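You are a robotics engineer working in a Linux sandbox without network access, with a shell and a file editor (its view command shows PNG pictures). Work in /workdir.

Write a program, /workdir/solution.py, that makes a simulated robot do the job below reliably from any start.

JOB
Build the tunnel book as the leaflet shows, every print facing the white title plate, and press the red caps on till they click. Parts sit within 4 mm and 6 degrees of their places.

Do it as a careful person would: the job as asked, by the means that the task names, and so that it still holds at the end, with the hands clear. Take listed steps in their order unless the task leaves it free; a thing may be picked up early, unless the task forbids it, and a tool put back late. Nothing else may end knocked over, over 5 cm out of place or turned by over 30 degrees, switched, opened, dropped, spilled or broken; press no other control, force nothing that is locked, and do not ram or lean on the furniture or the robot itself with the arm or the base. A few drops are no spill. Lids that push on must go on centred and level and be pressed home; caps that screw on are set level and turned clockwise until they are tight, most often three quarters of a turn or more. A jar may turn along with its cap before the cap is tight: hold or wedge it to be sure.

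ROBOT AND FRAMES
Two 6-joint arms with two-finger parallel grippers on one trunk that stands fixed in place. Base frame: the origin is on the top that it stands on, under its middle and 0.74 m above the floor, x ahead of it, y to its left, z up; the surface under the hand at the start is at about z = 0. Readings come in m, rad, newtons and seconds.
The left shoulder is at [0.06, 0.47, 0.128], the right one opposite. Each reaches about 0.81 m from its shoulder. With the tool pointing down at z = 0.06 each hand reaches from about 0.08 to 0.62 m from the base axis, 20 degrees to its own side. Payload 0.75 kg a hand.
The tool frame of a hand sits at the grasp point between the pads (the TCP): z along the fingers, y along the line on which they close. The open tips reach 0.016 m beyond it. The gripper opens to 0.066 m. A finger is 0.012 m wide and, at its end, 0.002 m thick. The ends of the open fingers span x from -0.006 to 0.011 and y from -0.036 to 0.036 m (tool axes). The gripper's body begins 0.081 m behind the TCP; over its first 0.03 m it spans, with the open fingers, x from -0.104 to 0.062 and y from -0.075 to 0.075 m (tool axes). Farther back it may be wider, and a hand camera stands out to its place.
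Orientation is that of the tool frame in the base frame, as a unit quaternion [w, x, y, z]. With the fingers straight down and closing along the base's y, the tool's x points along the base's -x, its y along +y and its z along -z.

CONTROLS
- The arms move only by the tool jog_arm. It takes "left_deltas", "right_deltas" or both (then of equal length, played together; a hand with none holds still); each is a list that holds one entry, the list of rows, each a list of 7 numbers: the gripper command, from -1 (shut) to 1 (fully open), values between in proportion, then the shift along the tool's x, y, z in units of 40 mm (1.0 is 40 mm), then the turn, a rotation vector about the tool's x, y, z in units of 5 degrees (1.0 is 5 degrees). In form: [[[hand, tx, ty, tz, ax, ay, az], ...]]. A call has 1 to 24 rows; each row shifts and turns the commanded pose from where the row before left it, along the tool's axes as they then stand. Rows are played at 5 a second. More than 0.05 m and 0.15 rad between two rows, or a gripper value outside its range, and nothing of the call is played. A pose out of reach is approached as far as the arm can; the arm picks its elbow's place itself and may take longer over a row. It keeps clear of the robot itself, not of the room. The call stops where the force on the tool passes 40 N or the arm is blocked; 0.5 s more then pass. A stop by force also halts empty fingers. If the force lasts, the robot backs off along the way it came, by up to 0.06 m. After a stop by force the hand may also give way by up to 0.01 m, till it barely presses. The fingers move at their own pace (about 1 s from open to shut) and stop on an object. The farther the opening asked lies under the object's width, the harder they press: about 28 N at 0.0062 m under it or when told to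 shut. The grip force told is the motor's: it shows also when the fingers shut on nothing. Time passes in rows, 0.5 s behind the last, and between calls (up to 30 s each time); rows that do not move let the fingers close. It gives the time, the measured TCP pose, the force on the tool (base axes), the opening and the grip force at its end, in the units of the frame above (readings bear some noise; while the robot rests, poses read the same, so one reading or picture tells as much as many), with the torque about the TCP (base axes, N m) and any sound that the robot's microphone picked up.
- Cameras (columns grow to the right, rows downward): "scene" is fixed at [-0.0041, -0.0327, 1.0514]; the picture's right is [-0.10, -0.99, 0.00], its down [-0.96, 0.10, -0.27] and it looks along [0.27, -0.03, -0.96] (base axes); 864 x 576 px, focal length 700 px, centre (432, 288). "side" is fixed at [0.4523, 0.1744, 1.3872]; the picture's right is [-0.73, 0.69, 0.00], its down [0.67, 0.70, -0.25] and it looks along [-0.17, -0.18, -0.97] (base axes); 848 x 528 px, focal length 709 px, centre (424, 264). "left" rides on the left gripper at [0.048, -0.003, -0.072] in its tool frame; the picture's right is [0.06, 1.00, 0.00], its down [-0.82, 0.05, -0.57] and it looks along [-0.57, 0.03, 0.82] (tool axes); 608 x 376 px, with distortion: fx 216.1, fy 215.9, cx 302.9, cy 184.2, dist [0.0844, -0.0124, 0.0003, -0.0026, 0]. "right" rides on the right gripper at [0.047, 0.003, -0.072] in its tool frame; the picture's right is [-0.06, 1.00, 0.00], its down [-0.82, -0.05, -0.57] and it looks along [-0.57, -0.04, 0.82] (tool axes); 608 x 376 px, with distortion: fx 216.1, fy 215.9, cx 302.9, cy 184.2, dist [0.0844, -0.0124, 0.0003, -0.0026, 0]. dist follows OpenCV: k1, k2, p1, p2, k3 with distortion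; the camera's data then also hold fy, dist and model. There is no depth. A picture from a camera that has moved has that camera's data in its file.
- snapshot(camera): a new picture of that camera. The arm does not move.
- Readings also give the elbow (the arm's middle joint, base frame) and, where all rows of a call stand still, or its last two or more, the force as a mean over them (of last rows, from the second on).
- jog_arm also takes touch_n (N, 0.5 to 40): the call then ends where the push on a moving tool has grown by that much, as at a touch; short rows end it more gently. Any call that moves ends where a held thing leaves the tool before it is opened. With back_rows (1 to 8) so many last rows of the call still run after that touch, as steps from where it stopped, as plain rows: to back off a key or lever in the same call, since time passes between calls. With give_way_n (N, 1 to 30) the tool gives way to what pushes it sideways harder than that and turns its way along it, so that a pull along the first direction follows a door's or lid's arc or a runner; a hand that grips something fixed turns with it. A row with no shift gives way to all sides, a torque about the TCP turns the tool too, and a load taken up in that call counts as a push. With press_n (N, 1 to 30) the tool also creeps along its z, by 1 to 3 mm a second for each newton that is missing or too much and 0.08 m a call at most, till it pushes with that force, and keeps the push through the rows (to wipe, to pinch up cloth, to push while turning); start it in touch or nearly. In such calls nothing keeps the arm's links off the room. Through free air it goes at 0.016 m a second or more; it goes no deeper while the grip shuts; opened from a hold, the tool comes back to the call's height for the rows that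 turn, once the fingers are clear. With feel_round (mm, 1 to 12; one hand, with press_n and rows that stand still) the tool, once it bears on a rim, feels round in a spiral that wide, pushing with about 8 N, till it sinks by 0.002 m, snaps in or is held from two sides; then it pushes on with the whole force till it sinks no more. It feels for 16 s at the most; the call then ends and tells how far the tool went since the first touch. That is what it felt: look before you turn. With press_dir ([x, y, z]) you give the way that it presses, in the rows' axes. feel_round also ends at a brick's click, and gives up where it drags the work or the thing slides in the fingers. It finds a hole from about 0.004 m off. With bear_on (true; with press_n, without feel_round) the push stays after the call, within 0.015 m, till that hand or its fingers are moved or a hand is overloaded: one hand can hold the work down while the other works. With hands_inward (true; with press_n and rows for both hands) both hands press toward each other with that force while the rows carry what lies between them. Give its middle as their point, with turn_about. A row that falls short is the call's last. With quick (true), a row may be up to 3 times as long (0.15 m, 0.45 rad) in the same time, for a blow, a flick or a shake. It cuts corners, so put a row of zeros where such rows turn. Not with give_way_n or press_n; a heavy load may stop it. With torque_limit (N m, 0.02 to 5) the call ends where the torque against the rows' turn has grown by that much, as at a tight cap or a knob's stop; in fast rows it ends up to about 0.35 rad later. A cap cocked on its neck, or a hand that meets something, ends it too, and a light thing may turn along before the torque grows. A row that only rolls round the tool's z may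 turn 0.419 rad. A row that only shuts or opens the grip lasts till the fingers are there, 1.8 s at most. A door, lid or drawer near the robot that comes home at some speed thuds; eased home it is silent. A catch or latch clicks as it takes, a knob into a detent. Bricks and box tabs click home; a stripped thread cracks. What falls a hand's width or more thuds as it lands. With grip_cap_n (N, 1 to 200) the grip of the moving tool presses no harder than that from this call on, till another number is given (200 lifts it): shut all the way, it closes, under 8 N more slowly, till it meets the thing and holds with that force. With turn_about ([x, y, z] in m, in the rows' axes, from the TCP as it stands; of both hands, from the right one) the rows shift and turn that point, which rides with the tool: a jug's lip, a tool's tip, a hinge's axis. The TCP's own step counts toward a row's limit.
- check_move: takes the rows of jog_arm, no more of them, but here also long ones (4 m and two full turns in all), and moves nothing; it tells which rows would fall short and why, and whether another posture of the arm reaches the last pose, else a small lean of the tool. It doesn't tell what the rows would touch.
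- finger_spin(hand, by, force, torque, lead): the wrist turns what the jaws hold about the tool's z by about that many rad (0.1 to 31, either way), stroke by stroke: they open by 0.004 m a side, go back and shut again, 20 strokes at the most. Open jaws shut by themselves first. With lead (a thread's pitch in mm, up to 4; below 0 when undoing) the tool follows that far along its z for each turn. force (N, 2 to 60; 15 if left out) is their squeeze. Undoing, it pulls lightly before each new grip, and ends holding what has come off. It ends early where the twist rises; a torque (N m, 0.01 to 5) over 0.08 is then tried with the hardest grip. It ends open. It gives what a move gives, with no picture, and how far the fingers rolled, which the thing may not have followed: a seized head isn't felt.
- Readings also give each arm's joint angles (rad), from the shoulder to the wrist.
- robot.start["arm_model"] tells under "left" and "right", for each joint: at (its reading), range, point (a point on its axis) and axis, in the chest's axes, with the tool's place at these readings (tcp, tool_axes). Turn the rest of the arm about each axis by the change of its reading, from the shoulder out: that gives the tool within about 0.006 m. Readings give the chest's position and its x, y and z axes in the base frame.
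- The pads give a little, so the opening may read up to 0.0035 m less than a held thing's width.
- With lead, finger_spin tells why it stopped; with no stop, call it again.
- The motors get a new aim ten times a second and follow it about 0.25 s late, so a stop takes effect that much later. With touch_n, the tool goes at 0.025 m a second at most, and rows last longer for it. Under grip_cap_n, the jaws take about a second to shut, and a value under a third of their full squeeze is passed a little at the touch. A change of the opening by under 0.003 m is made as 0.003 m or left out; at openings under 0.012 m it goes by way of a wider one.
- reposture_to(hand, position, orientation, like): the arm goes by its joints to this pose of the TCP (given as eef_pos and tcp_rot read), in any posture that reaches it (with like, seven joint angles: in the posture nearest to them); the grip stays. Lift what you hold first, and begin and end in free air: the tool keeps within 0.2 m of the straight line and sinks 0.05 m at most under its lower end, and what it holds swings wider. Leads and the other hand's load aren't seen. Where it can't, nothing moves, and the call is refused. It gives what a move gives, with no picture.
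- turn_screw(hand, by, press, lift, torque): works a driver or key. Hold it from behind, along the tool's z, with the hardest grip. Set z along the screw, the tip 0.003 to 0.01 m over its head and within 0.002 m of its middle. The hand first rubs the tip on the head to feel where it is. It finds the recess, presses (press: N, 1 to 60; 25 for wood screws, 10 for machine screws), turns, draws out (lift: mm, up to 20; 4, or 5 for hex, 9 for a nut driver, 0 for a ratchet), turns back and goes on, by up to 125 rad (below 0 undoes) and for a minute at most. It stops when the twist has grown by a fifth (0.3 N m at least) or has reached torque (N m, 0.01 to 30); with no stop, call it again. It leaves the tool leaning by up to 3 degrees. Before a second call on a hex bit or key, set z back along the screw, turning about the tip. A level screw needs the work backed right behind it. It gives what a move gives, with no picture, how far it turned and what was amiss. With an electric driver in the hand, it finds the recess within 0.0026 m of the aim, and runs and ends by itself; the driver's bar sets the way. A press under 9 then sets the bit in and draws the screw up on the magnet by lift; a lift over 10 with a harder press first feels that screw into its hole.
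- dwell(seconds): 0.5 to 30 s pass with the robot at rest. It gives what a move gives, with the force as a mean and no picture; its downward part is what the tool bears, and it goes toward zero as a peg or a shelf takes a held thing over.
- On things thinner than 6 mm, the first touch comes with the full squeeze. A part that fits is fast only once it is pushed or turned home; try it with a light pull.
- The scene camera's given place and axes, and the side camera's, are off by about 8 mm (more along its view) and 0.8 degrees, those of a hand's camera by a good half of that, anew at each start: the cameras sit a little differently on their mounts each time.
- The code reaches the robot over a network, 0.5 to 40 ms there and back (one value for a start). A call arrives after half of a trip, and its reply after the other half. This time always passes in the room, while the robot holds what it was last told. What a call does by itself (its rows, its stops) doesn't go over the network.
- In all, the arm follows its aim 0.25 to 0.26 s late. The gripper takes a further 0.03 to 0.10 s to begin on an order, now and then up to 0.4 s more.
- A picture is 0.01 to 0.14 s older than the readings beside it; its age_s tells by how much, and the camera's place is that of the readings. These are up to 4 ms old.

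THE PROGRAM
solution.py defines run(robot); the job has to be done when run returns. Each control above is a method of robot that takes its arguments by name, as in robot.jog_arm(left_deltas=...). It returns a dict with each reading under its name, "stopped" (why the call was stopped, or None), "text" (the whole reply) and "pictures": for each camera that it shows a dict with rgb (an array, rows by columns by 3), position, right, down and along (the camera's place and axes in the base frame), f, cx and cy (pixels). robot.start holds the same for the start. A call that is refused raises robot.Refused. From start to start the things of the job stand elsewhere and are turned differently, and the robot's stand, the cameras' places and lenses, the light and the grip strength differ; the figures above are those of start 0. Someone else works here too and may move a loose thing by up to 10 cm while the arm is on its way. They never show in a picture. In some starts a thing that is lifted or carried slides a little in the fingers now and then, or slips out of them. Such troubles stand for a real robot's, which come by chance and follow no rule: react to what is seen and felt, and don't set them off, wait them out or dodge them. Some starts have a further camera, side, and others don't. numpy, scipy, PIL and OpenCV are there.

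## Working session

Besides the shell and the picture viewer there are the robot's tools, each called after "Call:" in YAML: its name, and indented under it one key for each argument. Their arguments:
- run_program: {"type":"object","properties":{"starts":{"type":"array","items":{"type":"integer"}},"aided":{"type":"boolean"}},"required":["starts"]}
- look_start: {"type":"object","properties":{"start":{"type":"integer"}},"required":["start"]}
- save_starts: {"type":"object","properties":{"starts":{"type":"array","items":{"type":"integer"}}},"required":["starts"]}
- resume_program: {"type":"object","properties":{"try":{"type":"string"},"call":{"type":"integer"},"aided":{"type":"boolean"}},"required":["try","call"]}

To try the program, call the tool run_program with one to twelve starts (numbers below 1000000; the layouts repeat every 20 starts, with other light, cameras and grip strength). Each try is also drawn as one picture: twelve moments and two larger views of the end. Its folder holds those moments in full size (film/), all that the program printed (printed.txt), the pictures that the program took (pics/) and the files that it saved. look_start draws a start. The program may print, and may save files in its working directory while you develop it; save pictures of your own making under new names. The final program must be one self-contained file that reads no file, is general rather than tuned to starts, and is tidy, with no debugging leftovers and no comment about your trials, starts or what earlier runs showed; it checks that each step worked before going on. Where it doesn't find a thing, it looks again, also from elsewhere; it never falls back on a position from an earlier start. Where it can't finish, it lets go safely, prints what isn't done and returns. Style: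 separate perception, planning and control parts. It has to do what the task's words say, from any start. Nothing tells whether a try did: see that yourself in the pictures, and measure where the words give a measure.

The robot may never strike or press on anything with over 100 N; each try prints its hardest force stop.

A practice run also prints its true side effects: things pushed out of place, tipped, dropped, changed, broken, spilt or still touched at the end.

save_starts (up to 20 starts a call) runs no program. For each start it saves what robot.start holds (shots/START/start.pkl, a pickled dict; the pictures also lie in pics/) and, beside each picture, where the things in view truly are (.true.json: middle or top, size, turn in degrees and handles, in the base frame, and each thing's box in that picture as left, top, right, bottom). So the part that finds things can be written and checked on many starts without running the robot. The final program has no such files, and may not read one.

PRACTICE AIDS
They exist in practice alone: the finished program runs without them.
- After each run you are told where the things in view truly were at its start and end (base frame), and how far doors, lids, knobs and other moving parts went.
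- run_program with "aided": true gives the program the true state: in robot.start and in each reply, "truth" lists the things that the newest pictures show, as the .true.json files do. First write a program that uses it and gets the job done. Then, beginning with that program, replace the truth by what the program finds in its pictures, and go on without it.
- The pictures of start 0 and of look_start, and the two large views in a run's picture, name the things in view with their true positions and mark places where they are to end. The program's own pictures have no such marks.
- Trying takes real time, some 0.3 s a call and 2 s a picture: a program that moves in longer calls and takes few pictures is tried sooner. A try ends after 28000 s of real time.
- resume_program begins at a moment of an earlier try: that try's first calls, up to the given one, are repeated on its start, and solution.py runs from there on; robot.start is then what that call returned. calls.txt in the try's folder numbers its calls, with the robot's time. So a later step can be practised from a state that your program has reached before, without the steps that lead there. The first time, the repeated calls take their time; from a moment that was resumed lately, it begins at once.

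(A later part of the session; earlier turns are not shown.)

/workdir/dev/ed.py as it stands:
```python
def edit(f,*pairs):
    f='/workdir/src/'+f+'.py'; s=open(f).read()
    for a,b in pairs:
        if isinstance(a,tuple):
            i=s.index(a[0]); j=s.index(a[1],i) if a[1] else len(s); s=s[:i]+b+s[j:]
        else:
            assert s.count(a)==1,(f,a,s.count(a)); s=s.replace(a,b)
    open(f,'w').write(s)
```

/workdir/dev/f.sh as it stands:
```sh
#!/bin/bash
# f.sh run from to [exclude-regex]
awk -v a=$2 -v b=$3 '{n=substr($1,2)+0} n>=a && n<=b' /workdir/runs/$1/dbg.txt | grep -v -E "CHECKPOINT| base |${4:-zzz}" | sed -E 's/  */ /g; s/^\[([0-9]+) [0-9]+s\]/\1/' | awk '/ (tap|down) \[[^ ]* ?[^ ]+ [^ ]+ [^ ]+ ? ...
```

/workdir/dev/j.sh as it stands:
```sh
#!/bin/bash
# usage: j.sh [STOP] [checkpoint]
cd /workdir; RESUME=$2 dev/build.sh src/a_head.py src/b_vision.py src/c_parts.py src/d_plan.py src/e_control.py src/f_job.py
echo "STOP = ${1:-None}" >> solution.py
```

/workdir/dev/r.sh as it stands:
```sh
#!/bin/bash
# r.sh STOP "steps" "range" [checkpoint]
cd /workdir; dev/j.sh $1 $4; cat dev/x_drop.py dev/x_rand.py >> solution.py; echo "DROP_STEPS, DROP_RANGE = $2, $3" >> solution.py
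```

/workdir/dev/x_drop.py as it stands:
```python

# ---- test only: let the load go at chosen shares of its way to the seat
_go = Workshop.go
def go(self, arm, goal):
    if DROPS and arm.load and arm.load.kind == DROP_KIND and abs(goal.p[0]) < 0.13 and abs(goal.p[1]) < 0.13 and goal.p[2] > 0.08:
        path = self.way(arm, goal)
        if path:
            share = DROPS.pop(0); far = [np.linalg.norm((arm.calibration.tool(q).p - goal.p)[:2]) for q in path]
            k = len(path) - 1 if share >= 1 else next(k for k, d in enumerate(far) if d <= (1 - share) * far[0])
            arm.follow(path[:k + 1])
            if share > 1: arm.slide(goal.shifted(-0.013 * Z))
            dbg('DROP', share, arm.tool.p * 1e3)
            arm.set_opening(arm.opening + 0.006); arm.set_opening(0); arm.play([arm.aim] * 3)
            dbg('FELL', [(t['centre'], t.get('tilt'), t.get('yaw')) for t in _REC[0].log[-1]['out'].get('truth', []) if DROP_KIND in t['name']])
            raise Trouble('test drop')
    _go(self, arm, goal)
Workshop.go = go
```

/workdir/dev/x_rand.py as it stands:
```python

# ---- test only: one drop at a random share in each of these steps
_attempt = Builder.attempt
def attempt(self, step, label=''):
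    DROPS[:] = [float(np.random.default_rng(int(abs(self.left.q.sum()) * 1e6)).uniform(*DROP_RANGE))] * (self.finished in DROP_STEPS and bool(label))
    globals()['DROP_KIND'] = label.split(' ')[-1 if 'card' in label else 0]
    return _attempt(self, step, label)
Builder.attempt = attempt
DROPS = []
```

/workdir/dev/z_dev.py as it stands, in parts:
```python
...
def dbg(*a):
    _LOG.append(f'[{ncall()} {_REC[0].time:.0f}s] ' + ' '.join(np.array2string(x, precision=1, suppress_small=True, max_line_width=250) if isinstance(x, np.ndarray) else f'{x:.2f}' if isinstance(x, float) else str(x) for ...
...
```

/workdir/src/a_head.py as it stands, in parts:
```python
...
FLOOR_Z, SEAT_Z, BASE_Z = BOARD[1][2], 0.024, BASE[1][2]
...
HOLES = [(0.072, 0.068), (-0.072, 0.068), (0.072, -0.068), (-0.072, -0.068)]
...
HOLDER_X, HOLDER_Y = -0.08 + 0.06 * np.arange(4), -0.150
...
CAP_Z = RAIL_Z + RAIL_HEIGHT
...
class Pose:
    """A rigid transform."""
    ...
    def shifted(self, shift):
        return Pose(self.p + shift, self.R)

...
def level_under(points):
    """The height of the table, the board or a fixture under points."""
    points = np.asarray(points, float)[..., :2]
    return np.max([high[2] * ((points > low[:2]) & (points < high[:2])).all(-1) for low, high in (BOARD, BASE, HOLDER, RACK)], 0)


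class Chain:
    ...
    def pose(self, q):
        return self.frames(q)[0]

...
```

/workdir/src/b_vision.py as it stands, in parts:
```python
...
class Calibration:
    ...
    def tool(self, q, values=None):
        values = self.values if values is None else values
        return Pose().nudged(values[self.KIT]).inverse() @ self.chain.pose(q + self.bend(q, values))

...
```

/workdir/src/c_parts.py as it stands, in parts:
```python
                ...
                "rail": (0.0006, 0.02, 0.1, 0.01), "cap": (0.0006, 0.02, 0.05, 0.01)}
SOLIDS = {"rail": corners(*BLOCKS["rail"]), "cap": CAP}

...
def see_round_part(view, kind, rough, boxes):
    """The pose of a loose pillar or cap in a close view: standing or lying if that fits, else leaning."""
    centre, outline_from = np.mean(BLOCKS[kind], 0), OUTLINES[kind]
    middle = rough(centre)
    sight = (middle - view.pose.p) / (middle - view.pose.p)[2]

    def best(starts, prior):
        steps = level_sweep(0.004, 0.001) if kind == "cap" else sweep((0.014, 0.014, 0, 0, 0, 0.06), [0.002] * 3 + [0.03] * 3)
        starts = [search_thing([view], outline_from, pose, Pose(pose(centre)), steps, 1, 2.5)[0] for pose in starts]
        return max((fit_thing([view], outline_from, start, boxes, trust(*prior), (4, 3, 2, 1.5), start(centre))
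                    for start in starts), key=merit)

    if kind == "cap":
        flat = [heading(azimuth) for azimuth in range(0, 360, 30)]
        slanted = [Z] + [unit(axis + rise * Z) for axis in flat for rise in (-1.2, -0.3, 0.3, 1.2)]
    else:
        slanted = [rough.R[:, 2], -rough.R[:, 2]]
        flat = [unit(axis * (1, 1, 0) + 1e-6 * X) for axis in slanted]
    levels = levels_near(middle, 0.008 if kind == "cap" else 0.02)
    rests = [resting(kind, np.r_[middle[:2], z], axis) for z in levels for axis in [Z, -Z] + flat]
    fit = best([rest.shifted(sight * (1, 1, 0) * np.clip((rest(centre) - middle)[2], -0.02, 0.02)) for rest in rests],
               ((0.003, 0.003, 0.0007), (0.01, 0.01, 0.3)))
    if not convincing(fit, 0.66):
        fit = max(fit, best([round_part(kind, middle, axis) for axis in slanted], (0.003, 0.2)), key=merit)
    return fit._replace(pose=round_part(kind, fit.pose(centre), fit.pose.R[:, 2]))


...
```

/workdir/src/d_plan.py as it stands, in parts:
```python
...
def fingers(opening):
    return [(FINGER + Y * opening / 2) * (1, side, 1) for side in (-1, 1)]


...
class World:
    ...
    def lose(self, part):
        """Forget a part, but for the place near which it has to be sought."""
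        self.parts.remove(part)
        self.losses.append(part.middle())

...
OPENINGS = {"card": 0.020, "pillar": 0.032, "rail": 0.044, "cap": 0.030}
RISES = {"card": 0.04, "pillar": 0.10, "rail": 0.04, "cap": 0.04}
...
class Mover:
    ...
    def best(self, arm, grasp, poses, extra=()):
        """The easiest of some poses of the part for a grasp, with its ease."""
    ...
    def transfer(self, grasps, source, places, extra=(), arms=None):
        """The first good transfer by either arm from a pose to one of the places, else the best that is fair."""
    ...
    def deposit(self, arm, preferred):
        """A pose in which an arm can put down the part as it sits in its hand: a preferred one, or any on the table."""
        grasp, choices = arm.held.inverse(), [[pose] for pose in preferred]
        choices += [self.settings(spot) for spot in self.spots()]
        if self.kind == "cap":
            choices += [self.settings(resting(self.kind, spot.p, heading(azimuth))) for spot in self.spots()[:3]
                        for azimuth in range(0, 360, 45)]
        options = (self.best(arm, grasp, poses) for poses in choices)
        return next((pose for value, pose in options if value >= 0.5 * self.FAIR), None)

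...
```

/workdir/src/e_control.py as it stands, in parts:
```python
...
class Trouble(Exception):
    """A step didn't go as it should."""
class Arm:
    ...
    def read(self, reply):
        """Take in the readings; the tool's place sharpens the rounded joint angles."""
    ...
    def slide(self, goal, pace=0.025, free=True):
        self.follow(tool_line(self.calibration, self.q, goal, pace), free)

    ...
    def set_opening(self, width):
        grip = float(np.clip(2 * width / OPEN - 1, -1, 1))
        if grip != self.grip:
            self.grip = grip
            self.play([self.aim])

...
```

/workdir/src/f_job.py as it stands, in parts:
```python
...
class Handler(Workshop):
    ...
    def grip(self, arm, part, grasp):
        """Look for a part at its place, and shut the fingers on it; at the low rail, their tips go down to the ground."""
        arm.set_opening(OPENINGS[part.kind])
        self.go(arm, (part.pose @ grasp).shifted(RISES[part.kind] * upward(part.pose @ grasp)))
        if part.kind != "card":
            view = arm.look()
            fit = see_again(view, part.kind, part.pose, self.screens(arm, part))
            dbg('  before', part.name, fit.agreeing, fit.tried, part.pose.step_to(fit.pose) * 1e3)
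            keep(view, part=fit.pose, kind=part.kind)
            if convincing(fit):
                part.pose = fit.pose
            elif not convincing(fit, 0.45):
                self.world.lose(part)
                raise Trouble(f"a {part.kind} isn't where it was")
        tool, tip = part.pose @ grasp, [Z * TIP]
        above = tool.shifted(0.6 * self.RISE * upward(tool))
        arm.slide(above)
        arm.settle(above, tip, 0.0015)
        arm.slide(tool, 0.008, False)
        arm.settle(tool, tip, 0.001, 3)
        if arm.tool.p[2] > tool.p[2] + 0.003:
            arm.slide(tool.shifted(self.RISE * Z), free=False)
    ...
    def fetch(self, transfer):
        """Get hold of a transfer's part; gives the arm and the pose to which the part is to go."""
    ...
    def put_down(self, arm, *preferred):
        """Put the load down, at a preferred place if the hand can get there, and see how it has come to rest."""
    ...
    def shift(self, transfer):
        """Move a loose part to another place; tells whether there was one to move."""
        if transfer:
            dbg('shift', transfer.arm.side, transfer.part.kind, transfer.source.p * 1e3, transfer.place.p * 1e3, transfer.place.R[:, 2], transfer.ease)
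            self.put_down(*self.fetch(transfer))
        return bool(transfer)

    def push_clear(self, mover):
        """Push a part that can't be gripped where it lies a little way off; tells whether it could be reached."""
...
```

```bash
cd /workdir && dev/f.sh $(ls runs | tail -1) 534 2000 " go |settled|STEP|locate| pin |allot|gripped"; tail -12 runs/$(ls runs | tail -1)/dbg.txt | grep -v "^\["
```

```text
545 before rail 74 75 [-0.5 -0.4 -0.5 0.8 -6.2 -1.2]
554 DROP 0.80 [ 12.3 -98.6 183.1]
557 FELL [([0.345, -0.193, 0.023], 0, -88.0), ([0.334, -0.011, 0.135], 0, 90.0)]
557 TROUBLE test drop
557 LOST rail 0.00
571 inspect rail [ 10.2 -113.9 19. ] -> [ 9.9 -112.9 18. ] [ 0. -0. 1.] 343 391
571 push right rail [ 108.7 -106.8 23. ] [-67. -2.2 0. ]
581 inspect rail [ -47.1 -114.7 18. ] -> [ -48.2 -115. 18.2] [ 0. -0. 1.] 95 106
581 shift right rail [ -48.2 -115. 18.2] [-185. 109.6 0.5] [0. 0. 1.] 1.00
585 before rail 90 106 [-0.9 0.8 0.4 0. -1.8 -1.1]
593 in hand 92 100 [ 0.8 0.7 0.3 6. -0.2 7.6] at [ -50.6 -113. 57. ]
596 in hand 100 100 [ 0.1 -0.1 0. -0.1 -6.6 -0. ] at [-184.7 110.3 44.5]
601 put rail 103 106 [ 0.2 0.5 0.7 -3.7 -0.8 -1.6]
611 before rail 42 83 [ 4.8 3.5 2.2 2.3 0.4 17.9]
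629 before rail 27 81 [-2.6 -0.5 -0.1 -0.6 0.2 0.1]
629 TROUBLE a rail isn't where it was
643 inspect rail [-221.8 202.2 9.1] -> [-227.8 199.6 -0.1] [0. 0. 1.] 297 367
653 before rail 102 106 [-0.1 -0.2 0.1 4.9 -5.5 -4.7]
664 DROP 0.65 [-63.2 38.4 250.2]
667 FELL [([0.284, 0.081, 0.043], 3, -172.0), ([0.334, -0.012, 0.135], 0, 90.0)]
667 TROUBLE test drop
667 LOST rail 0.00
685 inspect rail [-51.8 161.4 35.1] -> [-51.5 160.2 37.7] [-0. 0.1 1. ] 370 472
685 shift left rail [-51.5 160.2 37.7] [-185. 140. 0.5] [0. 0. 1.] 0.98
689 before rail 68 70 [0.2 0.5 0.4 3.8 0.2 1.5]
698 in hand 59 61 [ 0.3 0.2 0.2 -3.1 5.2 4.5] at [-52. 163.2 79.6]
700 in hand 57 61 [ -0.2 0.2 0.6 -10. -1.3 -3.1] at [-50.3 161.7 79.2]
705 put rail 68 70 [ 0.2 -1.2 0.5 -1.5 0.4 8.6]
708 inspect rail [-51.3 160.7 38.2] -> [-50.8 156.6 36.9] [0. 0. 1.] 73 106
708 shift left rail [-50.8 156.6 36.9] [-185. 140. 0.5] [0. 0. 1.] 0.89
711 before rail 63 75 [-0.1 1.3 0.8 -8.4 -3.2 3.2]
720 in hand 58 62 [ 0.2 1.2 0.9 -33.1 -0. 5.5] at [-51. 161.8 80.2]
722 in hand 57 62 [-0.1 0.2 -0. -3.1 3.6 -0.1] at [-51.1 158.1 77.8]
728 put rail 70 74 [ 1. -1.1 -0.4 -7.8 -1.4 -0.6]
728 shift left rail [-49.9 156.8 37.3] [-185. 140. 0.5] [0. 0. 1.] 0.95
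730 before rail 69 75 [-0.1 0.4 0.2 -4.9 -1.6 -1.4]
738 in hand 56 62 [ 0.3 0.2 1.4 -29.9 -0.8 4.1] at [-51.3 156.9 79.6]
740 in hand 59 62 [-0. 0.3 -0.3 0.3 4.7 0.5] at [-51.9 157.1 79. ]
745 put rail 69 74 [-0.5 -1.2 0.9 -8.7 -1.5 2.7]
745 shift left rail [-50.4 156. 38.4] [-185. 140. 0.5] [0. 0. 1.] 1.00
747 before rail 74 76 [-0.3 0.5 -0.6 1.6 0.2 -2.9]
754 in hand 57 62 [ 0.5 -0.3 1.2 -20. 0.9 4.8] at [-51.2 156.9 82.8]
756 in hand 56 62 [-0. -0.1 0.1 -0.6 3.2 0.4] at [-51.4 155.9 81.1]
761 put rail 64 74 [-0. -0.7 0.1 -0.7 0.1 1.1]
761 shift left rail [-50.7 155.8 37.9] [-185. 140. 0.5] [0. 0. 1.] 1.00
763 before rail 71 75 [-0.1 0.1 -0.4 2.1 0.6 -1.7]
771 in hand 57 62 [ 0.4 0.2 1.3 -19.4 -0.1 0.8] at [-49.9 156.5 82.2]
773 in hand 56 62 [-0. 0.2 -0.1 -1.2 1.4 -0.5] at [-50.6 156.3 81.8]
780 put rail 65 75 [ 0.8 -2.2 0.1 -0.4 -0.9 -5.1]
780 shift left rail [-50.1 153.7 37.6] [-185. 140. 0.5] [0. 0. 1.] 1.00
782 before rail 76 80 [-0.3 0.2 -0.1 -0.6 0.2 -0.7]
792 in hand 59 62 [ 0.4 0.1 1.3 -21.1 1.7 -4.5] at [-49.3 154.8 80.9]
794 in hand 60 62 [ 0. -0.1 0. 0.5 -1.2 0.3] at [-51.5 153. 77.5]
799 put rail 64 74 [ 0.3 -0.1 0.3 -0.4 -1.2 3.5]
799 TROUBLE no rail can be brought to its seat
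799 shift left rail [-50. 153.8 37.8] [-185. 140. 0.5] [0. 0. 1.] 1.00
801 before rail 65 75 [ 0.1 -0. -0.2 -0.2 -0.5 0.7]
810 in hand 57 62 [ 0.4 0.1 1.2 -16.9 -0.7 4. ] at [-48.2 152.8 81.6]
812 in hand 57 62 [-0. 0.1 -0. -1. -2.7 -0.1] at [-51. 152.4 77.7]
817 put rail 63 73 [-0.1 -0. 0.2 -0.3 0.3 -4.4]
817 shift left rail [-50. 153.8 37.8] [-185. 140. 0.5] [0. 0. 1.] 1.00
819 before rail 68 75 [ 0.4 -0.2 -0.1 0.9 0.1 2.7]
830 in hand 59 62 [ 0.4 0.2 1.3 -18.2 4.3 0.8] at [-50. 156.3 81.1]
832 in hand 59 62 [-0. 0.1 -0.1 -0.9 6. -0.1] at [-49.4 154.4 80. ]
837 put rail 66 75 [ 0. -1.8 0.5 -1.3 -1.3 -4.2]
837 shift left rail [-49.6 151.8 38.1] [-185. 140. 0.5] [0. 0. 1.] 1.00
839 before rail 71 76 [ 0. 0.3 -0.4 -0. -0.3 -0.6]
847 in hand 58 62 [ 0.4 -0.1 1.2 -15.9 4.5 -2.1] at [-49.8 153.1 80.3]
849 in hand 60 62 [-0. 0.1 0. -2.1 -0.3 0.1] at [-51.6 151.9 77.9]
857 put rail 70 75 [ 1.4 -1.7 0.6 -1.3 -1.9 -0.5]
857 shift left rail [-48.1 150.3 38.3] [-185. 140. 0.5] [0. 0. 1.] 1.00
859 before rail 75 80 [-0.3 0.3 -0.6 3.1 0.3 -1.8]
866 in hand 57 62 [ 0.4 -0.1 1.2 -20.4 1.9 4.4] at [-46.8 150.1 80.3]
868 in hand 59 62 [-0. 0. 0. -0.9 3.1 0.2] at [-51.2 150.6 78.8]
873 put rail 66 74 [-0.2 -1.3 1. -5.4 -2. 4.8]
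873 shift left rail [-48.6 149.3 38.7] [-185. 140. 0.5] [0. 0. 1.] 1.00
875 before rail 67 75 [-0. 0.4 -0.9 0.9 0.8 -2.8]
883 in hand 59 62 [ 0.4 0.3 1.2 -15. -1.5 2.7] at [-47.5 149.9 80.4]
885 in hand 58 62 [-0. 0. 0. -1.5 2.5 -0.2] at [-49.6 148.4 77.4]
891 put rail 67 74 [-0.9 -0.8 0.9 -4.3 0.1 2.2]
891 shift left rail [-49.5 148.9 38.7] [-185. 140. 0.5] [0. 0. 1.] 1.00
893 before rail 68 75 [ 0. -0.2 0.6 -2.9 -0.2 1.1]
901 in hand 60 62 [ 0.3 0.4 -0.1 -12.1 5.6 -1. ] at [-47.4 149.7 80.5]
903 in hand 61 63 [-0.1 0.3 0. -4. 5.3 -1.1] at [-48.1 147.9 80.8]
908 put rail 64 75 [-0.3 -0.8 -0.1 -1.2 0.1 0.2]
911 inspect rail [-49.5 148.7 39.3] -> [-55.1 168.5 18.6] [0. 0. 1.] 18 50
911 inspect rail [-48.1 143.9 37.6] -> [-51.2 164.2 17.2] [-0. -0. 1.] 16 40
914 inspect rail [-49.9 144.5 38.2] -> [-50.3 148.6 38.4] [-0. 0.1 1. ] 107 162
914 TROUBLE no rail can be brought to its seat
914 shift left rail [-50.3 148.6 38.4] [-185. 140. 0.5] [0. 0. 1.] 1.00
918 before rail 69 76 [ 0.2 0.8 -0.7 10.7 1.2 -2.7]
927 in hand 57 62 [ 0.5 -0.5 1.2 -6.8 -0.9 9.6] at [-49.4 148.9 82. ]
929 in hand 58 62 [-0. -0.1 0.1 -1.3 5.2 -0. ] at [-50.4 148.6 79.9]
934 put rail 64 75 [ 0.6 -0.5 1.1 -1. -1.1 6.3]
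937 inspect rail [-50.1 149.4 37.7] -> [-55.5 171.6 19.8] [0. 0. 1.] 24 52
937 inspect rail [-48.9 144.2 38. ] -> [-54.7 164.9 18.5] [-0. 0. 1.] 19 43
940 inspect rail [-50.3 145. 37. ] -> [-49.9 148.7 38.4] [-0. 0.1 1. ] 129 162
940 shift left rail [-49.9 148.7 38.4] [-185. 140. 0.5] [0. 0. 1.] 1.00
944 before rail 63 75 [ 0.5 -0.2 0.7 1.7 1.9 3.2]
955 in hand 58 62 [ 0.4 0.1 0.2 -4.8 0.7 -1.4] at [-49.2 148.2 83. ]
957 in hand 59 62 [-0. 0.2 -0. -2.1 1. 0.2] at [-48.2 147.7 81.6]
963 put rail 62 75 [ 0.1 -0.5 0.1 0.4 0.3 -0.1]
966 inspect rail [-49.4 148.5 39.1] -> [-54.7 170.3 19.9] [-0. 0. 1.] 23 52
966 inspect rail [-50.2 144.2 38.4] -> [-49.7 161. 17.4] [-0. -0. 1.] 20 41
969 inspect rail [-49.7 143.5 37. ] -> [-49.7 148.6 38.5] [-0. 0.1 1. ] 122 162
969 shift left rail [-49.7 148.6 38.5] [-185. 140. 0.5] [0. 0. 1.] 1.00
973 before rail 63 75 [ 0.3 -0.1 0.3 2.8 1.3 1.1]
981 in hand 57 63 [ 0.4 -0.3 0.5 -2.2 0.8 4.1] at [-48.9 148.3 81.8]
983 in hand 60 62 [-0.1 0.5 -0.2 -2.9 -0.1 -0.5] at [-48.9 148.8 78.3]
989 put rail 66 75 [ 0. -0.3 -0.6 6.7 1.1 0.1]
992 inspect rail [-49.4 148.5 38.8] -> [-50.8 168.8 16.6] [-0. -0. 1.] 20 49
992 inspect rail [-48.8 144. 39. ] -> [-53.8 165.4 20.5] [0. 0. 1.] 24 42
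995 inspect rail [-50. 142.1 37.8] -> [-49.5 147.9 38.5] [-0. 0.1 1. ] 126 165
995 shift left rail [-49.5 147.9 38.5] [-185. 140. 0.5] [0. 0. 1.] 1.00
999 before rail 67 78 [ 0.5 0.4 0.1 0.8 -0.7 3.4]
1010 in hand 61 62 [ 0.5 -0.1 0.2 2.2 -1. 8.7] at [-49.2 150.1 76.6]
1012 in hand 60 62 [-0. -0.2 0.2 -0.8 2.6 -0.3] at [-48.7 148.7 77.9]
1019 put rail 61 75 [0.3 0.5 0.6 1.9 0.2 4.5]
1022 inspect rail [-49. 148.3 38.6] -> [-50.4 168.9 15.8] [-0. -0. 1.] 20 48
1022 inspect rail [-49.7 146.3 38.4] -> [-50.3 166.9 17.6] [ 0. -0. 1.] 22 44
1025 inspect rail [-49.6 145. 37.9] -> [-49.1 148.4 38.5] [-0. 0.1 1. ] 126 161
1025 shift left rail [-49.1 148.4 38.5] [-185. 140. 0.5] [0. 0. 1.] 1.00
1029 before rail 66 76 [-0. 0.9 -1.1 5.2 1.4 -0.3]
1041 in hand 60 63 [ 0.6 -1.2 1.6 -12. 1.9 -0.5] at [-47.9 149.7 80.7]
1043 in hand 56 63 [ 0. -0.2 -0.1 1.8 4.1 0.3] at [-47.6 149.9 78.4]
1050 put rail 66 74 [ 0.3 -0.1 1.4 -2.7 -1.9 1.3]
1053 inspect rail [-49.1 149.3 37.4] -> [-54.7 170.9 17.8] [ 0. -0. 1.] 20 51
1053 inspect rail [-49.2 146.1 37.7] -> [-49.9 165.7 16. ] [-0. -0. 1.] 21 39
1056 inspect rail [-49.9 144.3 37.6] -> [-49.1 149.4 38.3] [-0. 0.1 1. ] 120 161
1056 shift left rail [-49.1 149.4 38.3] [-185. 140. 0.5] [0. 0. 1.] 1.00
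1060 before rail 70 76 [ 0.4 0.5 -0.6 6.9 2.9 -1.5]
1071 in hand 57 62 [ 0.5 -0.3 1.1 -6.3 4.8 2.8] at [-48.7 151.3 78.1]
1073 in hand 57 62 [-0.1 -0. 0.2 -2.4 3.7 -0.1] at [-49.2 149.9 79.5]
1079 put rail 64 75 [ 1.3 -0.8 1.3 -2.7 -0.9 6. ]
1082 inspect rail [-48.8 149.9 37.7] -> [-53.9 171.7 18.7] [0. 0. 1.] 22 51
1082 inspect rail [-49. 144.2 37.8] -> [-48.4 162.9 15.1] [-0. -0. 1.] 22 42
1085 inspect rail [-46.7 143.6 37. ] -> [-47.9 148.7 38.3] [-0. 0. 1.] 125 163
1085 TROUBLE no rail can be brought to its seat
```

```bash
cd /workdir && python3 - <<'E'
exec(open('/workdir/dev/ed.py').read())
edit('d_plan',
('''        options = (self.best(arm, grasp, poses) for poses in choices)
''','''        tips = grasp(np.concatenate(fingers(OPENINGS[self.kind])))

        def raised(pose):
            return pose.shifted(Z * np.clip(level_under(pose.p) + 0.0015 - pose(tips)[:, 2].min(), 0, 0.008))

        options = (self.best(arm, grasp, list(map(raised, poses))) for poses in choices)
'''),("a preferred one, or any on the table.","a preferred one, or on any spot."))
edit('f_job',('''            self.put_down(*self.fetch(transfer))
''','''            self.put_down(*self.fetch(transfer))
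            if np.linalg.norm(transfer.part.pose.p - transfer.source.p) < 0.01:
                self.world.setbacks.append((transfer.arm, transfer.source @ transfer.grasp))
'''))
E
cat runs/04[0-7]_*/dbg.txt | grep " before " | awk '{s=$5/($6+0.001); b=int(s*10); c[$4" "b]++} END{for(k in c) print k, c[k]}' | sort -k1,1 -k2,2n | tr '\n' ';'; echo; grep -H " before " -A3 runs/04[0-7]_*/dbg.txt | awk '/before/{p=($5/($6+0.001)<0.65 && $5/($6+.001)>0.4)} p' | grep -v -E "settled|CHECK|STEP" | cut -c1-140 | head -30
```

```text
cap 0 1;cap 1 1;cap 6 1;cap 7 3;cap 8 17;cap 9 97;pillar 7 5;pillar 8 42;pillar 9 61;rail 3 2;rail 5 2;rail 6 3;rail 8 11;rail 9 84;
runs/040_start44/dbg.txt:[541 797s]   before rail 40 71 [ 6.  -3.9  1.5 -0.7 -1.1 -5.2]
runs/040_start44/dbg.txt-[547 803s]   gripped 0.00
--
runs/045_start54/dbg.txt:[585 895s]   before rail 54 88 [ 1.5 -1.2  1.6  2.2 -0.7 -1.1]
runs/045_start54/dbg.txt-[589 900s]   gripped 30.90
--
runs/045_start54/dbg.txt:[673 1023s]   before rail 57 88 [ 2.1 -1.2  1.8  2.8 -1.6 -1.8]
runs/045_start54/dbg.txt-[677 1028s]   gripped 30.90
--
runs/047_start62/dbg.txt:[611 902s]   before rail 42 83 [ 4.8  3.5  2.2  2.3  0.4 17.9]
runs/047_start62/dbg.txt-[617 908s]   gripped 0.00
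--
```

```bash
cd /workdir && python3 - <<'E'
exec(open('/workdir/dev/ed.py').read())
edit('f_job',('''                self.world.lose(part)
                raise Trouble(f"a {part.kind} isn't where it was")''','''                raise Trouble(f"a {part.kind} isn't where it was")'''),
('''                self.world.setbacks.append((transfer.arm, transfer.source @ transfer.grasp))
                raise
''','''                self.world.setbacks.append((transfer.arm, transfer.source @ transfer.grasp))
                if not transfer.arm.load:
                    self.world.lose(transfer.part)
                raise
'''))
E
grep -h TROUBLE runs/04[02]_*/dbg.txt | cut -d' ' -f4- | sort | uniq -c | sort -rn
```

```text
     14 a card didn't find its slot
      8 no rail can be brought to its seat
      5 a pillar didn't enter its hole
      5 a cap didn't go over its pin
      4 a card didn't enter its slot
      3 the right arm stopped: stopped in row 2 (right hand): the force on the tool passed its limit at 40 N (the readings are from after the stop); the commanded pose is now the measured one
      3 a rail didn't go over its pins
      2 a cap isn't where it was
      1 the right arm stopped: stopped in row 6 (right hand): the held thing left the tool; the commanded pose is now the measured one
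      1 the right arm stopped: stopped in row 5 (right hand): the held thing left the tool; the commanded pose is now the measured one
      1 the left arm stopped: stopped in row 8 (left hand): the held thing left the tool; the commanded pose is now the measured one
      1 the left arm stopped: stopped in row 1 (left hand): the held thing left the tool; the commanded pose is now the measured one
      1 a rail wasn't gripped
      1 a rail isn't where it was
      1 a pin wasn't seen
```

```bash
cd /workdir && python3 - <<'E'
exec(open('/workdir/dev/ed.py').read())
edit('f_job',('''                raise Trouble(f"a {part.kind} isn't where it was")''','''                self.world.lose(part)
                raise Trouble(f"a {part.kind} isn't where it was")'''),
('''                if not transfer.arm.load:
                    self.world.lose(transfer.part)
''',''),
('''            arm.set_opening(OPENINGS[part.kind])
            arm.slide(tool.shifted(self.RISE * Z), free=False)
''','''            arm.set_opening(OPENINGS[part.kind])
            arm.slide(tool.shifted(RISES[part.kind] * Z), free=False)
            if part.kind in SOLIDS:
                self.world.lose(part)
'''))
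edit('c_parts',('''    fit = best([rest.shifted(sight * (1, 1, 0) * np.clip((rest(centre) - middle)[2], -0.02, 0.02)) for rest in rests],
               ((0.003, 0.003, 0.0007), (0.01, 0.01, 0.3)))
''','''    rests = [rest.shifted(sight * (1, 1, 0) * np.clip((rest(centre) - middle)[2], -0.02, 0.02)) for rest in rests]
    rests += [Pose(place) for place in PERCHES[kind] if np.linalg.norm(place + centre - middle) < 0.025]
    fit = best(rests, ((0.003, 0.003, 0.0007), (0.01, 0.01, 0.3)))
'''),
('''SOLIDS = {"rail"''','''PERCHES = {"pillar": [(x, HOLDER_Y, FLOOR_Z) for x in HOLDER_X] + [(*hole, SEAT_Z) for hole in HOLES],
           "cap": [(*hole, CAP_Z + 0.002) for hole in HOLES]}
SOLIDS = {"rail"'''))
E
dev/r.sh None "(17,18)" "(0.1,0.98)"; cp -r src src_048
```

```text
(no output)
```

Call:
run_program:
  starts: [100,102,103,104,107,109,110,115]
  aided: true

```text
start 100: the program ran to its end; ended at 1261 s after 815 calls; force stops 0; side effects: none; picture: runs/048_start100/film.png
truly, at the start (base frame, m): black scene card middle [0.325, 0.2, 0.071], turned -90.0 degrees; green scene card middle [0.445, 0.2, 0.071], turned -90.0 degrees; teal scene card middle [0.245, 0.2, 0.071], turned -90.0 degrees; blue scene card middle [0.365, 0.2, 0.071], turned -90.0 degrees; purple scene card middle [0.285, 0.2, 0.071], turned -90.0 degrees; orange scene card middle [0.405, 0.2, 0.071], turned -90.0 degrees; pillar middle [0.255, -0.18, 0.08], turned 90.0 degrees; pillar middle [0.315, -0.18, 0.08], turned 90.0 degrees; pillar middle [0.375, -0.18, 0.08], turned 90.0 degrees; pillar middle [0.435, -0.18, 0.08], turned 90.0 degrees; top rail middle [0.335, -0.302, 0.023], turned -90.0 degrees; top rail middle [0.383, -0.419, 0.019], turned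 -74.0 degrees; red end cap middle [0.185, -0.273, 0.009], turned 177.0 degrees; red end cap middle [0.159, -0.186, 0.009], turned 10.0 degrees; red end cap middle [0.506, -0.245, 0.027], turned 35.0 degrees; red end cap middle [0.472, -0.088, 0.027], turned 53.0 degrees
truly, at the end (base frame, m): black scene card middle [0.28, -0.03, 0.077], turned -90.0 degrees; green scene card middle [0.302, -0.03, 0.077], turned -90.0 degrees; teal scene card middle [0.324, -0.03, 0.077], turned -90.0 degrees; blue scene card middle [0.346, -0.03, 0.077], turned -90.0 degrees; purple scene card middle [0.37, -0.029, 0.077], turned -90.0 degrees; orange scene card middle [0.392, -0.031, 0.077], turned -90.0 degrees; pillar middle [0.262, -0.097, 0.086], turned 59.0 degrees; pillar middle [0.408, 0.038, 0.086], turned 78.0 degrees; pillar middle [0.263, 0.039, 0.086], turned 168.0 degrees; pillar middle [0.406, -0.098, 0.086], turned 136.0 degrees; top rail middle [0.334, -0.097, 0.135], turned -90.0 degrees; top rail middle [0.336, 0.038, 0.135], turned 90.0 degrees; red end cap middle [0.262, -0.097, 0.148], turned -144.0 degrees; red end cap middle [0.263, 0.039, 0.148], turned -116.0 degrees; red end cap middle [0.406, -0.098, 0.148], turned 93.0 degrees; red end cap middle [0.408, 0.038, 0.148], turned -6.0 degrees

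start 102: the program ran to its end; ended at 1272 s after 822 calls; force stops 0; side effects: none; picture: runs/048_start102/film.png
truly, at the start (base frame, m): black scene card middle [0.325, 0.15, 0.071], turned -90.0 degrees; green scene card middle [0.445, 0.15, 0.071], turned -90.0 degrees; teal scene card middle [0.245, 0.15, 0.071], turned -90.0 degrees; blue scene card middle [0.365, 0.15, 0.071], turned -90.0 degrees; purple scene card middle [0.285, 0.15, 0.071], turned -90.0 degrees; orange scene card middle [0.405, 0.15, 0.071], turned -90.0 degrees; pillar middle [0.255, -0.23, 0.08], turned 90.0 degrees; pillar middle [0.315, -0.23, 0.08], turned 90.0 degrees; pillar middle [0.375, -0.23, 0.08], turned 90.0 degrees; pillar middle [0.435, -0.23, 0.08], turned 90.0 degrees; top rail middle [0.335, -0.352, 0.023], turned -90.0 degrees; top rail middle [0.431, -0.44, 0.023], turned 92.0 degrees; red end cap middle [0.16, -0.287, 0.009], turned -162.0 degrees; red end cap middle [0.206, -0.324, 0.027], turned 175.0 degrees; red end cap middle [0.478, -0.213, 0.027], turned -116.0 degrees; red end cap middle [0.512, -0.277, 0.027], turned -179.0 degrees
truly, at the end (base frame, m): black scene card middle [0.28, -0.08, 0.077], turned -90.0 degrees; green scene card middle [0.304, -0.081, 0.077], turned -90.0 degrees; teal scene card middle [0.326, -0.08, 0.077], turned -90.0 degrees; blue scene card middle [0.348, -0.081, 0.077], turned -90.0 degrees; purple scene card middle [0.369, -0.081, 0.077], turned -90.0 degrees; orange scene card middle [0.392, -0.081, 0.077], turned -90.0 degrees; pillar middle [0.263, -0.148, 0.086], turned 133.0 degrees; pillar middle [0.407, -0.013, 0.086], turned 16.0 degrees; pillar middle [0.263, -0.011, 0.086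], turned 89.0 degrees; pillar middle [0.406, -0.149, 0.086], turned -177.0 degrees; top rail middle [0.335, -0.148, 0.135], turned -90.0 degrees; top rail middle [0.335, -0.012, 0.135], turned -91.0 degrees; red end cap middle [0.407, -0.013, 0.148], turned -163.0 degrees; red end cap middle [0.263, -0.148, 0.148], turned -165.0 degrees; red end cap middle [0.263, -0.011, 0.148], turned 82.0 degrees; red end cap middle [0.406, -0.149, 0.148], turned -99.0 degrees

start 103: the program ran to its end; ended at 1104 s after 721 calls; force stops 0; side effects: none; picture: runs/048_start103/film.png
truly, at the start (base frame, m): black scene card middle [0.325, 0.25, 0.071], turned -90.0 degrees; green scene card middle [0.445, 0.25, 0.071], turned -90.0 degrees; teal scene card middle [0.245, 0.25, 0.071], turned -90.0 degrees; blue scene card middle [0.365, 0.25, 0.071], turned -90.0 degrees; purple scene card middle [0.285, 0.25, 0.071], turned -90.0 degrees; orange scene card middle [0.405, 0.25, 0.071], turned -90.0 degrees; pillar middle [0.255, -0.13, 0.08], turned 90.0 degrees; pillar middle [0.315, -0.13, 0.08], turned 90.0 degrees; pillar middle [0.375, -0.13, 0.08], turned 90.0 degrees; pillar middle [0.435, -0.13, 0.08], turned 90.0 degrees; top rail middle [0.335, -0.252, 0.023], turned -90.0 degrees; top rail middle [0.357, -0.356, 0.023], turned -65.0 degrees; red end cap middle [0.163, -0.188, 0.009], turned -107.0 degrees; red end cap middle [0.232, -0.211, 0.027], turned -58.0 degrees; red end cap middle [0.501, -0.167, 0.027], turned 139.0 degrees; red end cap middle [0.474, 0.098, 0.027], turned -140.0 degrees
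truly, at the end (base frame, m): black scene card middle [0.28, 0.021, 0.077], turned -90.0 degrees; green scene card middle [0.304, 0.02, 0.077], turned -90.0 degrees; teal scene card middle [0.323, 0.02, 0.077], turned -90.0 degrees; blue scene card middle [0.347, 0.02, 0.077], turned -90.0 degrees; purple scene card middle [0.37, 0.02, 0.077], turned -90.0 degrees; orange scene card middle [0.39, 0.02, 0.077], turned -90.0 degrees; pillar middle [0.263, -0.047, 0.086], turned 134.0 degrees; pillar middle [0.407, 0.089, 0.086], turned 17.0 degrees; pillar middle [0.262, 0.089, 0.086], turned 76.0 degrees; pillar middle [0.406, -0.047, 0.086], turned 149.0 degrees; top rail middle [0.335, 0.089, 0.135], turned 90.0 degrees; top rail middle [0.334, -0.047, 0.135], turned 90.0 degrees; red end cap middle [0.407, 0.089, 0.148], turned 34.0 degrees; red end cap middle [0.263, -0.047, 0.148], turned -58.0 degrees; red end cap middle [0.407, -0.047, 0.148], turned -19.0 degrees; red end cap middle [0.262, 0.089, 0.148], turned 100.0 degrees

start 104: the program ran to its end; ended at 1418 s after 905 calls; force stops 0; side effects: none; picture: runs/048_start104/film.png
truly, at the start (base frame, m): black scene card middle [0.275, 0.25, 0.071], turned -90.0 degrees; green scene card middle [0.395, 0.25, 0.071], turned -90.0 degrees; teal scene card middle [0.195, 0.25, 0.071], turned -90.0 degrees; blue scene card middle [0.315, 0.25, 0.071], turned -90.0 degrees; purple scene card middle [0.235, 0.25, 0.071], turned -90.0 degrees; orange scene card middle [0.355, 0.25, 0.071], turned -90.0 degrees; pillar middle [0.205, -0.13, 0.08], turned 90.0 degrees; pillar middle [0.265, -0.13, 0.08], turned 90.0 degrees; pillar middle [0.325, -0.13, 0.08], turned 90.0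 degrees; pillar middle [0.385, -0.13, 0.08], turned 90.0 degrees; top rail middle [0.285, -0.252, 0.023], turned -90.0 degrees; top rail middle [0.376, -0.359, 0.023], turned 41.0 degrees; red end cap middle [0.168, -0.22, 0.027], turned -122.0 degrees; red end cap middle [0.109, -0.206, 0.009], turned 86.0 degrees; red end cap middle [0.405, 0.063, 0.027], turned 143.0 degrees; red end cap middle [0.453, 0.021, 0.027], turned -5.0 degrees
truly, at the end (base frame, m): black scene card middle [0.23, 0.02, 0.077], turned -90.0 degrees; green scene card middle [0.254, 0.02, 0.077], turned -90.0 degrees; teal scene card middle [0.276, 0.022, 0.077], turned -90.0 degrees; blue scene card middle [0.298, 0.02, 0.077], turned -90.0 degrees; purple scene card middle [0.32, 0.02, 0.077], turned -90.0 degrees; orange scene card middle [0.342, 0.02, 0.077], turned -90.0 degrees; pillar middle [0.213, -0.047, 0.086], turned 98.0 degrees; pillar middle [0.357, 0.089, 0.086], turned 14.0 degrees; pillar middle [0.214, 0.089, 0.086], turned 78.0 degrees; pillar middle [0.357, -0.048, 0.086], turned 138.0 degrees; top rail middle [0.285, -0.047, 0.135], turned -90.0 degrees; top rail middle [0.285, 0.088, 0.135], turned -90.0 degrees; red end cap middle [0.213, -0.047, 0.148], turned -122.0 degrees; red end cap middle [0.214, 0.089, 0.148], turned 6.0 degrees; red end cap middle [0.357, -0.048, 0.148], turned 17.0 degrees; red end cap middle [0.357, 0.089, 0.148], turned 135.0 degrees

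start 107: the program ran to its end; ended at 1359 s after 881 calls; force stops 0; side effects: none; picture: runs/048_start107/film.png
truly, at the start (base frame, m): black scene card middle [0.325, 0.25, 0.071], turned -90.0 degrees; green scene card middle [0.445, 0.25, 0.071], turned -90.0 degrees; teal scene card middle [0.245, 0.25, 0.071], turned -90.0 degrees; blue scene card middle [0.365, 0.25, 0.071], turned -90.0 degrees; purple scene card middle [0.285, 0.25, 0.071], turned -90.0 degrees; orange scene card middle [0.405, 0.25, 0.071], turned -90.0 degrees; pillar middle [0.255, -0.13, 0.08], turned 90.0 degrees; pillar middle [0.315, -0.13, 0.08], turned 90.0 degrees; pillar middle [0.375, -0.13, 0.08], turned 90.0 degrees; pillar middle [0.435, -0.13, 0.08], turned 90.0 degrees; top rail middle [0.335, -0.252, 0.023], turned -90.0 degrees; top rail middle [0.335, -0.318, 0.023], turned -90.0 degrees; red end cap middle [0.159, -0.22, 0.009], turned 33.0 degrees; red end cap middle [0.156, -0.198, 0.009], turned 20.0 degrees; red end cap middle [0.481, -0.144, 0.027], turned -52.0 degrees; red end cap middle [0.488, -0.069, 0.027], turned -24.0 degrees
truly, at the end (base frame, m): black scene card middle [0.278, 0.021, 0.077], turned -90.0 degrees; green scene card middle [0.304, 0.02, 0.077], turned -90.0 degrees; teal scene card middle [0.327, 0.02, 0.077], turned -90.0 degrees; blue scene card middle [0.349, 0.02, 0.077], turned -90.0 degrees; purple scene card middle [0.371, 0.02, 0.077], turned -90.0 degrees; orange scene card middle [0.393, 0.02, 0.077], turned -90.0 degrees; pillar middle [0.263, -0.048, 0.086], turned 44.0 degrees; pillar middle [0.407, 0.088, 0.086], turned 30.0 degrees; pillar middle [0.263, 0.088, 0.086], turned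 75.0 degrees; pillar middle [0.406, -0.048, 0.086], turned 165.0 degrees; top rail middle [0.336, 0.089, 0.135], turned 90.0 degrees; top rail middle [0.335, -0.048, 0.135], turned 90.0 degrees; red end cap middle [0.264, 0.088, 0.148], turned -27.0 degrees; red end cap middle [0.407, 0.088, 0.148], turned -121.0 degrees; red end cap middle [0.264, -0.048, 0.148], turned -12.0 degrees; red end cap middle [0.406, -0.048, 0.148], turned -164.0 degrees

start 109: the program ran to its end; ended at 1299 s after 844 calls; force stops 0; side effects: none; picture: runs/048_start109/film.png
truly, at the start (base frame, m): black scene card middle [0.325, 0.25, 0.071], turned -90.0 degrees; green scene card middle [0.445, 0.25, 0.071], turned -90.0 degrees; teal scene card middle [0.245, 0.25, 0.071], turned -90.0 degrees; blue scene card middle [0.365, 0.25, 0.071], turned -90.0 degrees; purple scene card middle [0.285, 0.25, 0.071], turned -90.0 degrees; orange scene card middle [0.405, 0.25, 0.071], turned -90.0 degrees; pillar middle [0.255, -0.13, 0.08], turned 90.0 degrees; pillar middle [0.315, -0.13, 0.08], turned 90.0 degrees; pillar middle [0.375, -0.13, 0.08], turned 90.0 degrees; pillar middle [0.435, -0.13, 0.08], turned 90.0 degrees; top rail middle [0.466, -0.247, 0.023], turned 84.0 degrees; top rail middle [0.427, -0.341, 0.023], turned -104.0 degrees; red end cap middle [0.161, -0.171, 0.009], turned 84.0 degrees; red end cap middle [0.255, -0.236, 0.027], turned -34.0 degrees; red end cap middle [0.497, -0.171, 0.027], turned -69.0 degrees; red end cap middle [0.502, -0.086, 0.027], turned -26.0 degrees
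truly, at the end (base frame, m): black scene card middle [0.28, 0.02, 0.077], turned -90.0 degrees; green scene card middle [0.302, 0.021, 0.077], turned -90.0 degrees; teal scene card middle [0.327, 0.02, 0.077], turned -90.0 degrees; blue scene card middle [0.346, 0.02, 0.077], turned -90.0 degrees; purple scene card middle [0.371, 0.02, 0.077], turned -90.0 degrees; orange scene card middle [0.393, 0.02, 0.077], turned -90.0 degrees; pillar middle [0.263, -0.048, 0.086], turned 43.0 degrees; pillar middle [0.408, 0.088, 0.086], turned 125.0 degrees; pillar middle [0.264, 0.089, 0.086], turned 164.0 degrees; pillar middle [0.407, -0.048, 0.086], turned 164.0 degrees; top rail middle [0.336, 0.089, 0.135], turned 89.0 degrees; top rail middle [0.336, -0.048, 0.135], turned -90.0 degrees; red end cap middle [0.408, 0.088, 0.148], turned 177.0 degrees; red end cap middle [0.407, -0.048, 0.148], turned 65.0 degrees; red end cap middle [0.263, -0.048, 0.148], turned -48.0 degrees; red end cap middle [0.264, 0.089, 0.148], turned 174.0 degrees

start 110: the program ran to its end; ended at 1193 s after 797 calls; force stops 0; side effects: none; picture: runs/048_start110/film.png
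truly, at the start (base frame, m): black scene card middle [0.275, 0.2, 0.071], turned -90.0 degrees; green scene card middle [0.395, 0.2, 0.071], turned -90.0 degrees; teal scene card middle [0.195, 0.2, 0.071], turned -90.0 degrees; blue scene card middle [0.315, 0.2, 0.071], turned -90.0 degrees; purple scene card middle [0.235, 0.2, 0.071], turned -90.0 degrees; orange scene card middle [0.355, 0.2, 0.071], turned -90.0 degrees; pillar middle [0.205, -0.18, 0.08], turned 90.0 degrees; pillar middle [0.265, -0.18, 0.08], turned 90.0 degrees; pillar middle [0.325, -0.18, 0.08], turned 90.0 degrees; pillar middle [0.385, -0.18, 0.08], turned 90.0 degrees; top rail middle [0.356, -0.301, 0.023], turned 105.0 degrees; top rail middle [0.285, -0.368, 0.023], turned -90.0 degrees; red end cap middle [0.177, -0.289, 0.027], turned 149.0 degrees; red end cap middle [0.117, -0.235, 0.009], turned -83.0 degrees; red end cap middle [0.431, -0.064, 0.027], turned -45.0 degrees; red end cap middle [0.442, -0.014, 0.027], turned -79.0 degrees
truly, at the end (base frame, m): black scene card middle [0.23, -0.03, 0.077], turned -90.0 degrees; green scene card middle [0.252, -0.03, 0.077], turned -90.0 degrees; teal scene card middle [0.274, -0.029, 0.077], turned -90.0 degrees; blue scene card middle [0.298, -0.031, 0.077], turned -90.0 degrees; purple scene card middle [0.318, -0.031, 0.077], turned -90.0 degrees; orange scene card middle [0.342, -0.031, 0.077], turned -90.0 degrees; pillar middle [0.213, -0.098, 0.086], turned 90.0 degrees; pillar middle [0.357, 0.038, 0.086], turned 134.0 degrees; pillar middle [0.213, 0.038, 0.086], turned -136.0 degrees; pillar middle [0.357, -0.098, 0.086], turned -178.0 degrees; top rail middle [0.286, 0.038, 0.135], turned 90.0 degrees;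 top rail middle [0.285, -0.098, 0.135], turned -90.0 degrees; red end cap middle [0.213, -0.098, 0.148], turned 149.0 degrees; red end cap middle [0.357, -0.098, 0.148], turned -104.0 degrees; red end cap middle [0.213, 0.038, 0.148], turned -66.0 degrees; red end cap middle [0.357, 0.038, 0.148], turned 121.0 degrees

start 115: the program ran to its end; ended at 1267 s after 899 calls; force stops 0; side effects: none; picture: runs/048_start115/film.png
truly, at the start (base frame, m): black scene card middle [0.325, 0.15, 0.071], turned -90.0 degrees; green scene card middle [0.445, 0.15, 0.071], turned -90.0 degrees; teal scene card middle [0.245, 0.15, 0.071], turned -90.0 degrees; blue scene card middle [0.365, 0.15, 0.071], turned -90.0 degrees; purple scene card middle [0.285, 0.15, 0.071], turned -90.0 degrees; orange scene card middle [0.405, 0.15, 0.071], turned -90.0 degrees; pillar middle [0.255, -0.23, 0.08], turned 90.0 degrees; pillar middle [0.315, -0.23, 0.08], turned 90.0 degrees; pillar middle [0.375, -0.23, 0.08], turned 90.0 degrees; pillar middle [0.435, -0.23, 0.08], turned 90.0 degrees; top rail middle [0.335, -0.352, 0.023], turned -90.0 degrees; top rail middle [0.335, -0.418, 0.023], turned -90.0 degrees; red end cap middle [0.245, -0.304, 0.027], turned 100.0 degrees; red end cap middle [0.174, -0.26, 0.009], turned -34.0 degrees; red end cap middle [0.509, -0.219, 0.027], turned 149.0 degrees; red end cap middle [0.477, -0.297, 0.027], turned 169.0 degrees
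truly, at the end (base frame, m): black scene card middle [0.279, -0.08, 0.077], turned -90.0 degrees; green scene card middle [0.302, -0.08, 0.077], turned -90.0 degrees; teal scene card middle [0.323, -0.08, 0.077], turned -90.0 degrees; blue scene card middle [0.348, -0.08, 0.077], turned -90.0 degrees; purple scene card middle [0.37, -0.081, 0.077], turned -90.0 degrees; orange scene card middle [0.392, -0.08, 0.077], turned -90.0 degrees; pillar middle [0.262, -0.147, 0.086], turned 135.0 degrees; pillar middle [0.407, -0.012, 0.086], turned 16.0 degrees; pillar middle [0.263, -0.011, 0.086], turned 87.0 degrees; pillar middle [0.406, -0.148, 0.086], turned -176.0 degrees; top rail middle [0.335, -0.012, 0.135], turned -90.0 degrees; top rail middle [0.335, -0.148, 0.135], turned -90.0 degrees; red end cap middle [0.262, -0.147, 0.148], turned 124.0 degrees; red end cap middle [0.407, -0.012, 0.148], turned 65.0 degrees; red end cap middle [0.263, -0.011, 0.148], turned -89.0 degrees; red end cap middle [0.406, -0.148, 0.148], turned -168.0 degrees
```

```bash
cd /workdir && cat > dev/s2.sh <<'E'
#!/bin/bash
# compact story of the last N runs
cd /workdir; for d in $(ls -d runs/* | tail -${1:-1}); do echo -n "== ${d#runs/}: "; grep -E "TROUBLE|Error|refused|DROP| push (left|right)|shift .* rail" $d/dbg.txt | grep -v "test drop" | sed -E 's/^\[([0-9]+) [0-9]+s\]/\1/; s/TROUBLE //; s/ +/ /g; s/(shift|push) (l|r)[a-z]* /\1 \2 /; s/\] .*/]/; s/stopped: stopped in.*hand\)://; s/\.[0-9]? / /g' | cut -c1-52 | tr '\n' ';' | cut -c1-900; echo; done
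E
chmod +x dev/s2.sh; dev/s2.sh 8
```

```text
== 048_start100: 70 shift r rail [ 47 -388 14.3];457 DROP 0.18 [-148 53 211.4];479 shift l rail [-154 55 -0.3];547 DROP 0.46 [ 20 -160 187.2];563 push r rail [ 16 -157 39 ];725 a cap didn't go over its pin;

== 048_start102: 63 shift r rail [ 96 -359 18.6];102 a cap isn't where it was;117 the right arm stopped: out of reach;485 DROP 0.31 [-128 84 214.2];506 shift l rail [-179 116 11 ];577 DROP 0.96 [ 1 -70 183.6];596 push r rail [ 93 -118 22 ];611 shift r rail [ -65 -126 28.8];

== 048_start103: 68 shift r rail [ 0 -272 18.5];425 DROP 0.71 [-36 47 212.9];446 shift l rail [-43 44 130.1];515 DROP 0.19 [ 46 -308 179.8];

== 048_start104: 69 shift r rail [ 91 -378 18.4];302 a card didn't enter its slot;506 a pillar didn't enter its hole;546 the fingers met something at a rail;555 a rail isn't where it was;574 shift l rail [-164 16 -0.8];614 DROP 0.36 [-114 90 182.7];678 DROP 0.27 [ 19 -210 188.7];

== 048_start107: 76 shift r rail [ -0 -271 18.2];293 a card didn't enter its slot;348 a card didn't find its slot;367 a card didn't enter its slot;583 DROP 0.71 [-36 46 215 ];628 a rail didn't go over its pins;659 DROP 0.51 [ 40 -189 168.8];676 push r rail [ 135 -191 21 ];

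== 048_start109: 67 shift r rail [ 131 -266 18.2];242 a card didn't enter its slot;511 DROP 0.94 [ -1 67 212.7];530 the right arm stopped: out of reach;563 DROP 0.66 [ 46 -143 175.8];650 a cap didn't go over its pin;

== 048_start110: 66 shift r rail [ 71 -271 18.3];499 DROP 0.19 [-145 95 100.2];562 DROP 0.25 [ 35 -246 156.1];633 a cap didn't go over its pin;

== 048_start115: 62 shift r rail [ -0 -271 18.2];218 a card didn't find its slot;513 DROP 0.57 [-79 74 212.5];535 shift l rail [-105 100 22 ];610 DROP 0.17 [ 29 -276 184.4];682 a cap didn't go over its pin;765 a cap didn't go over its pin;
```

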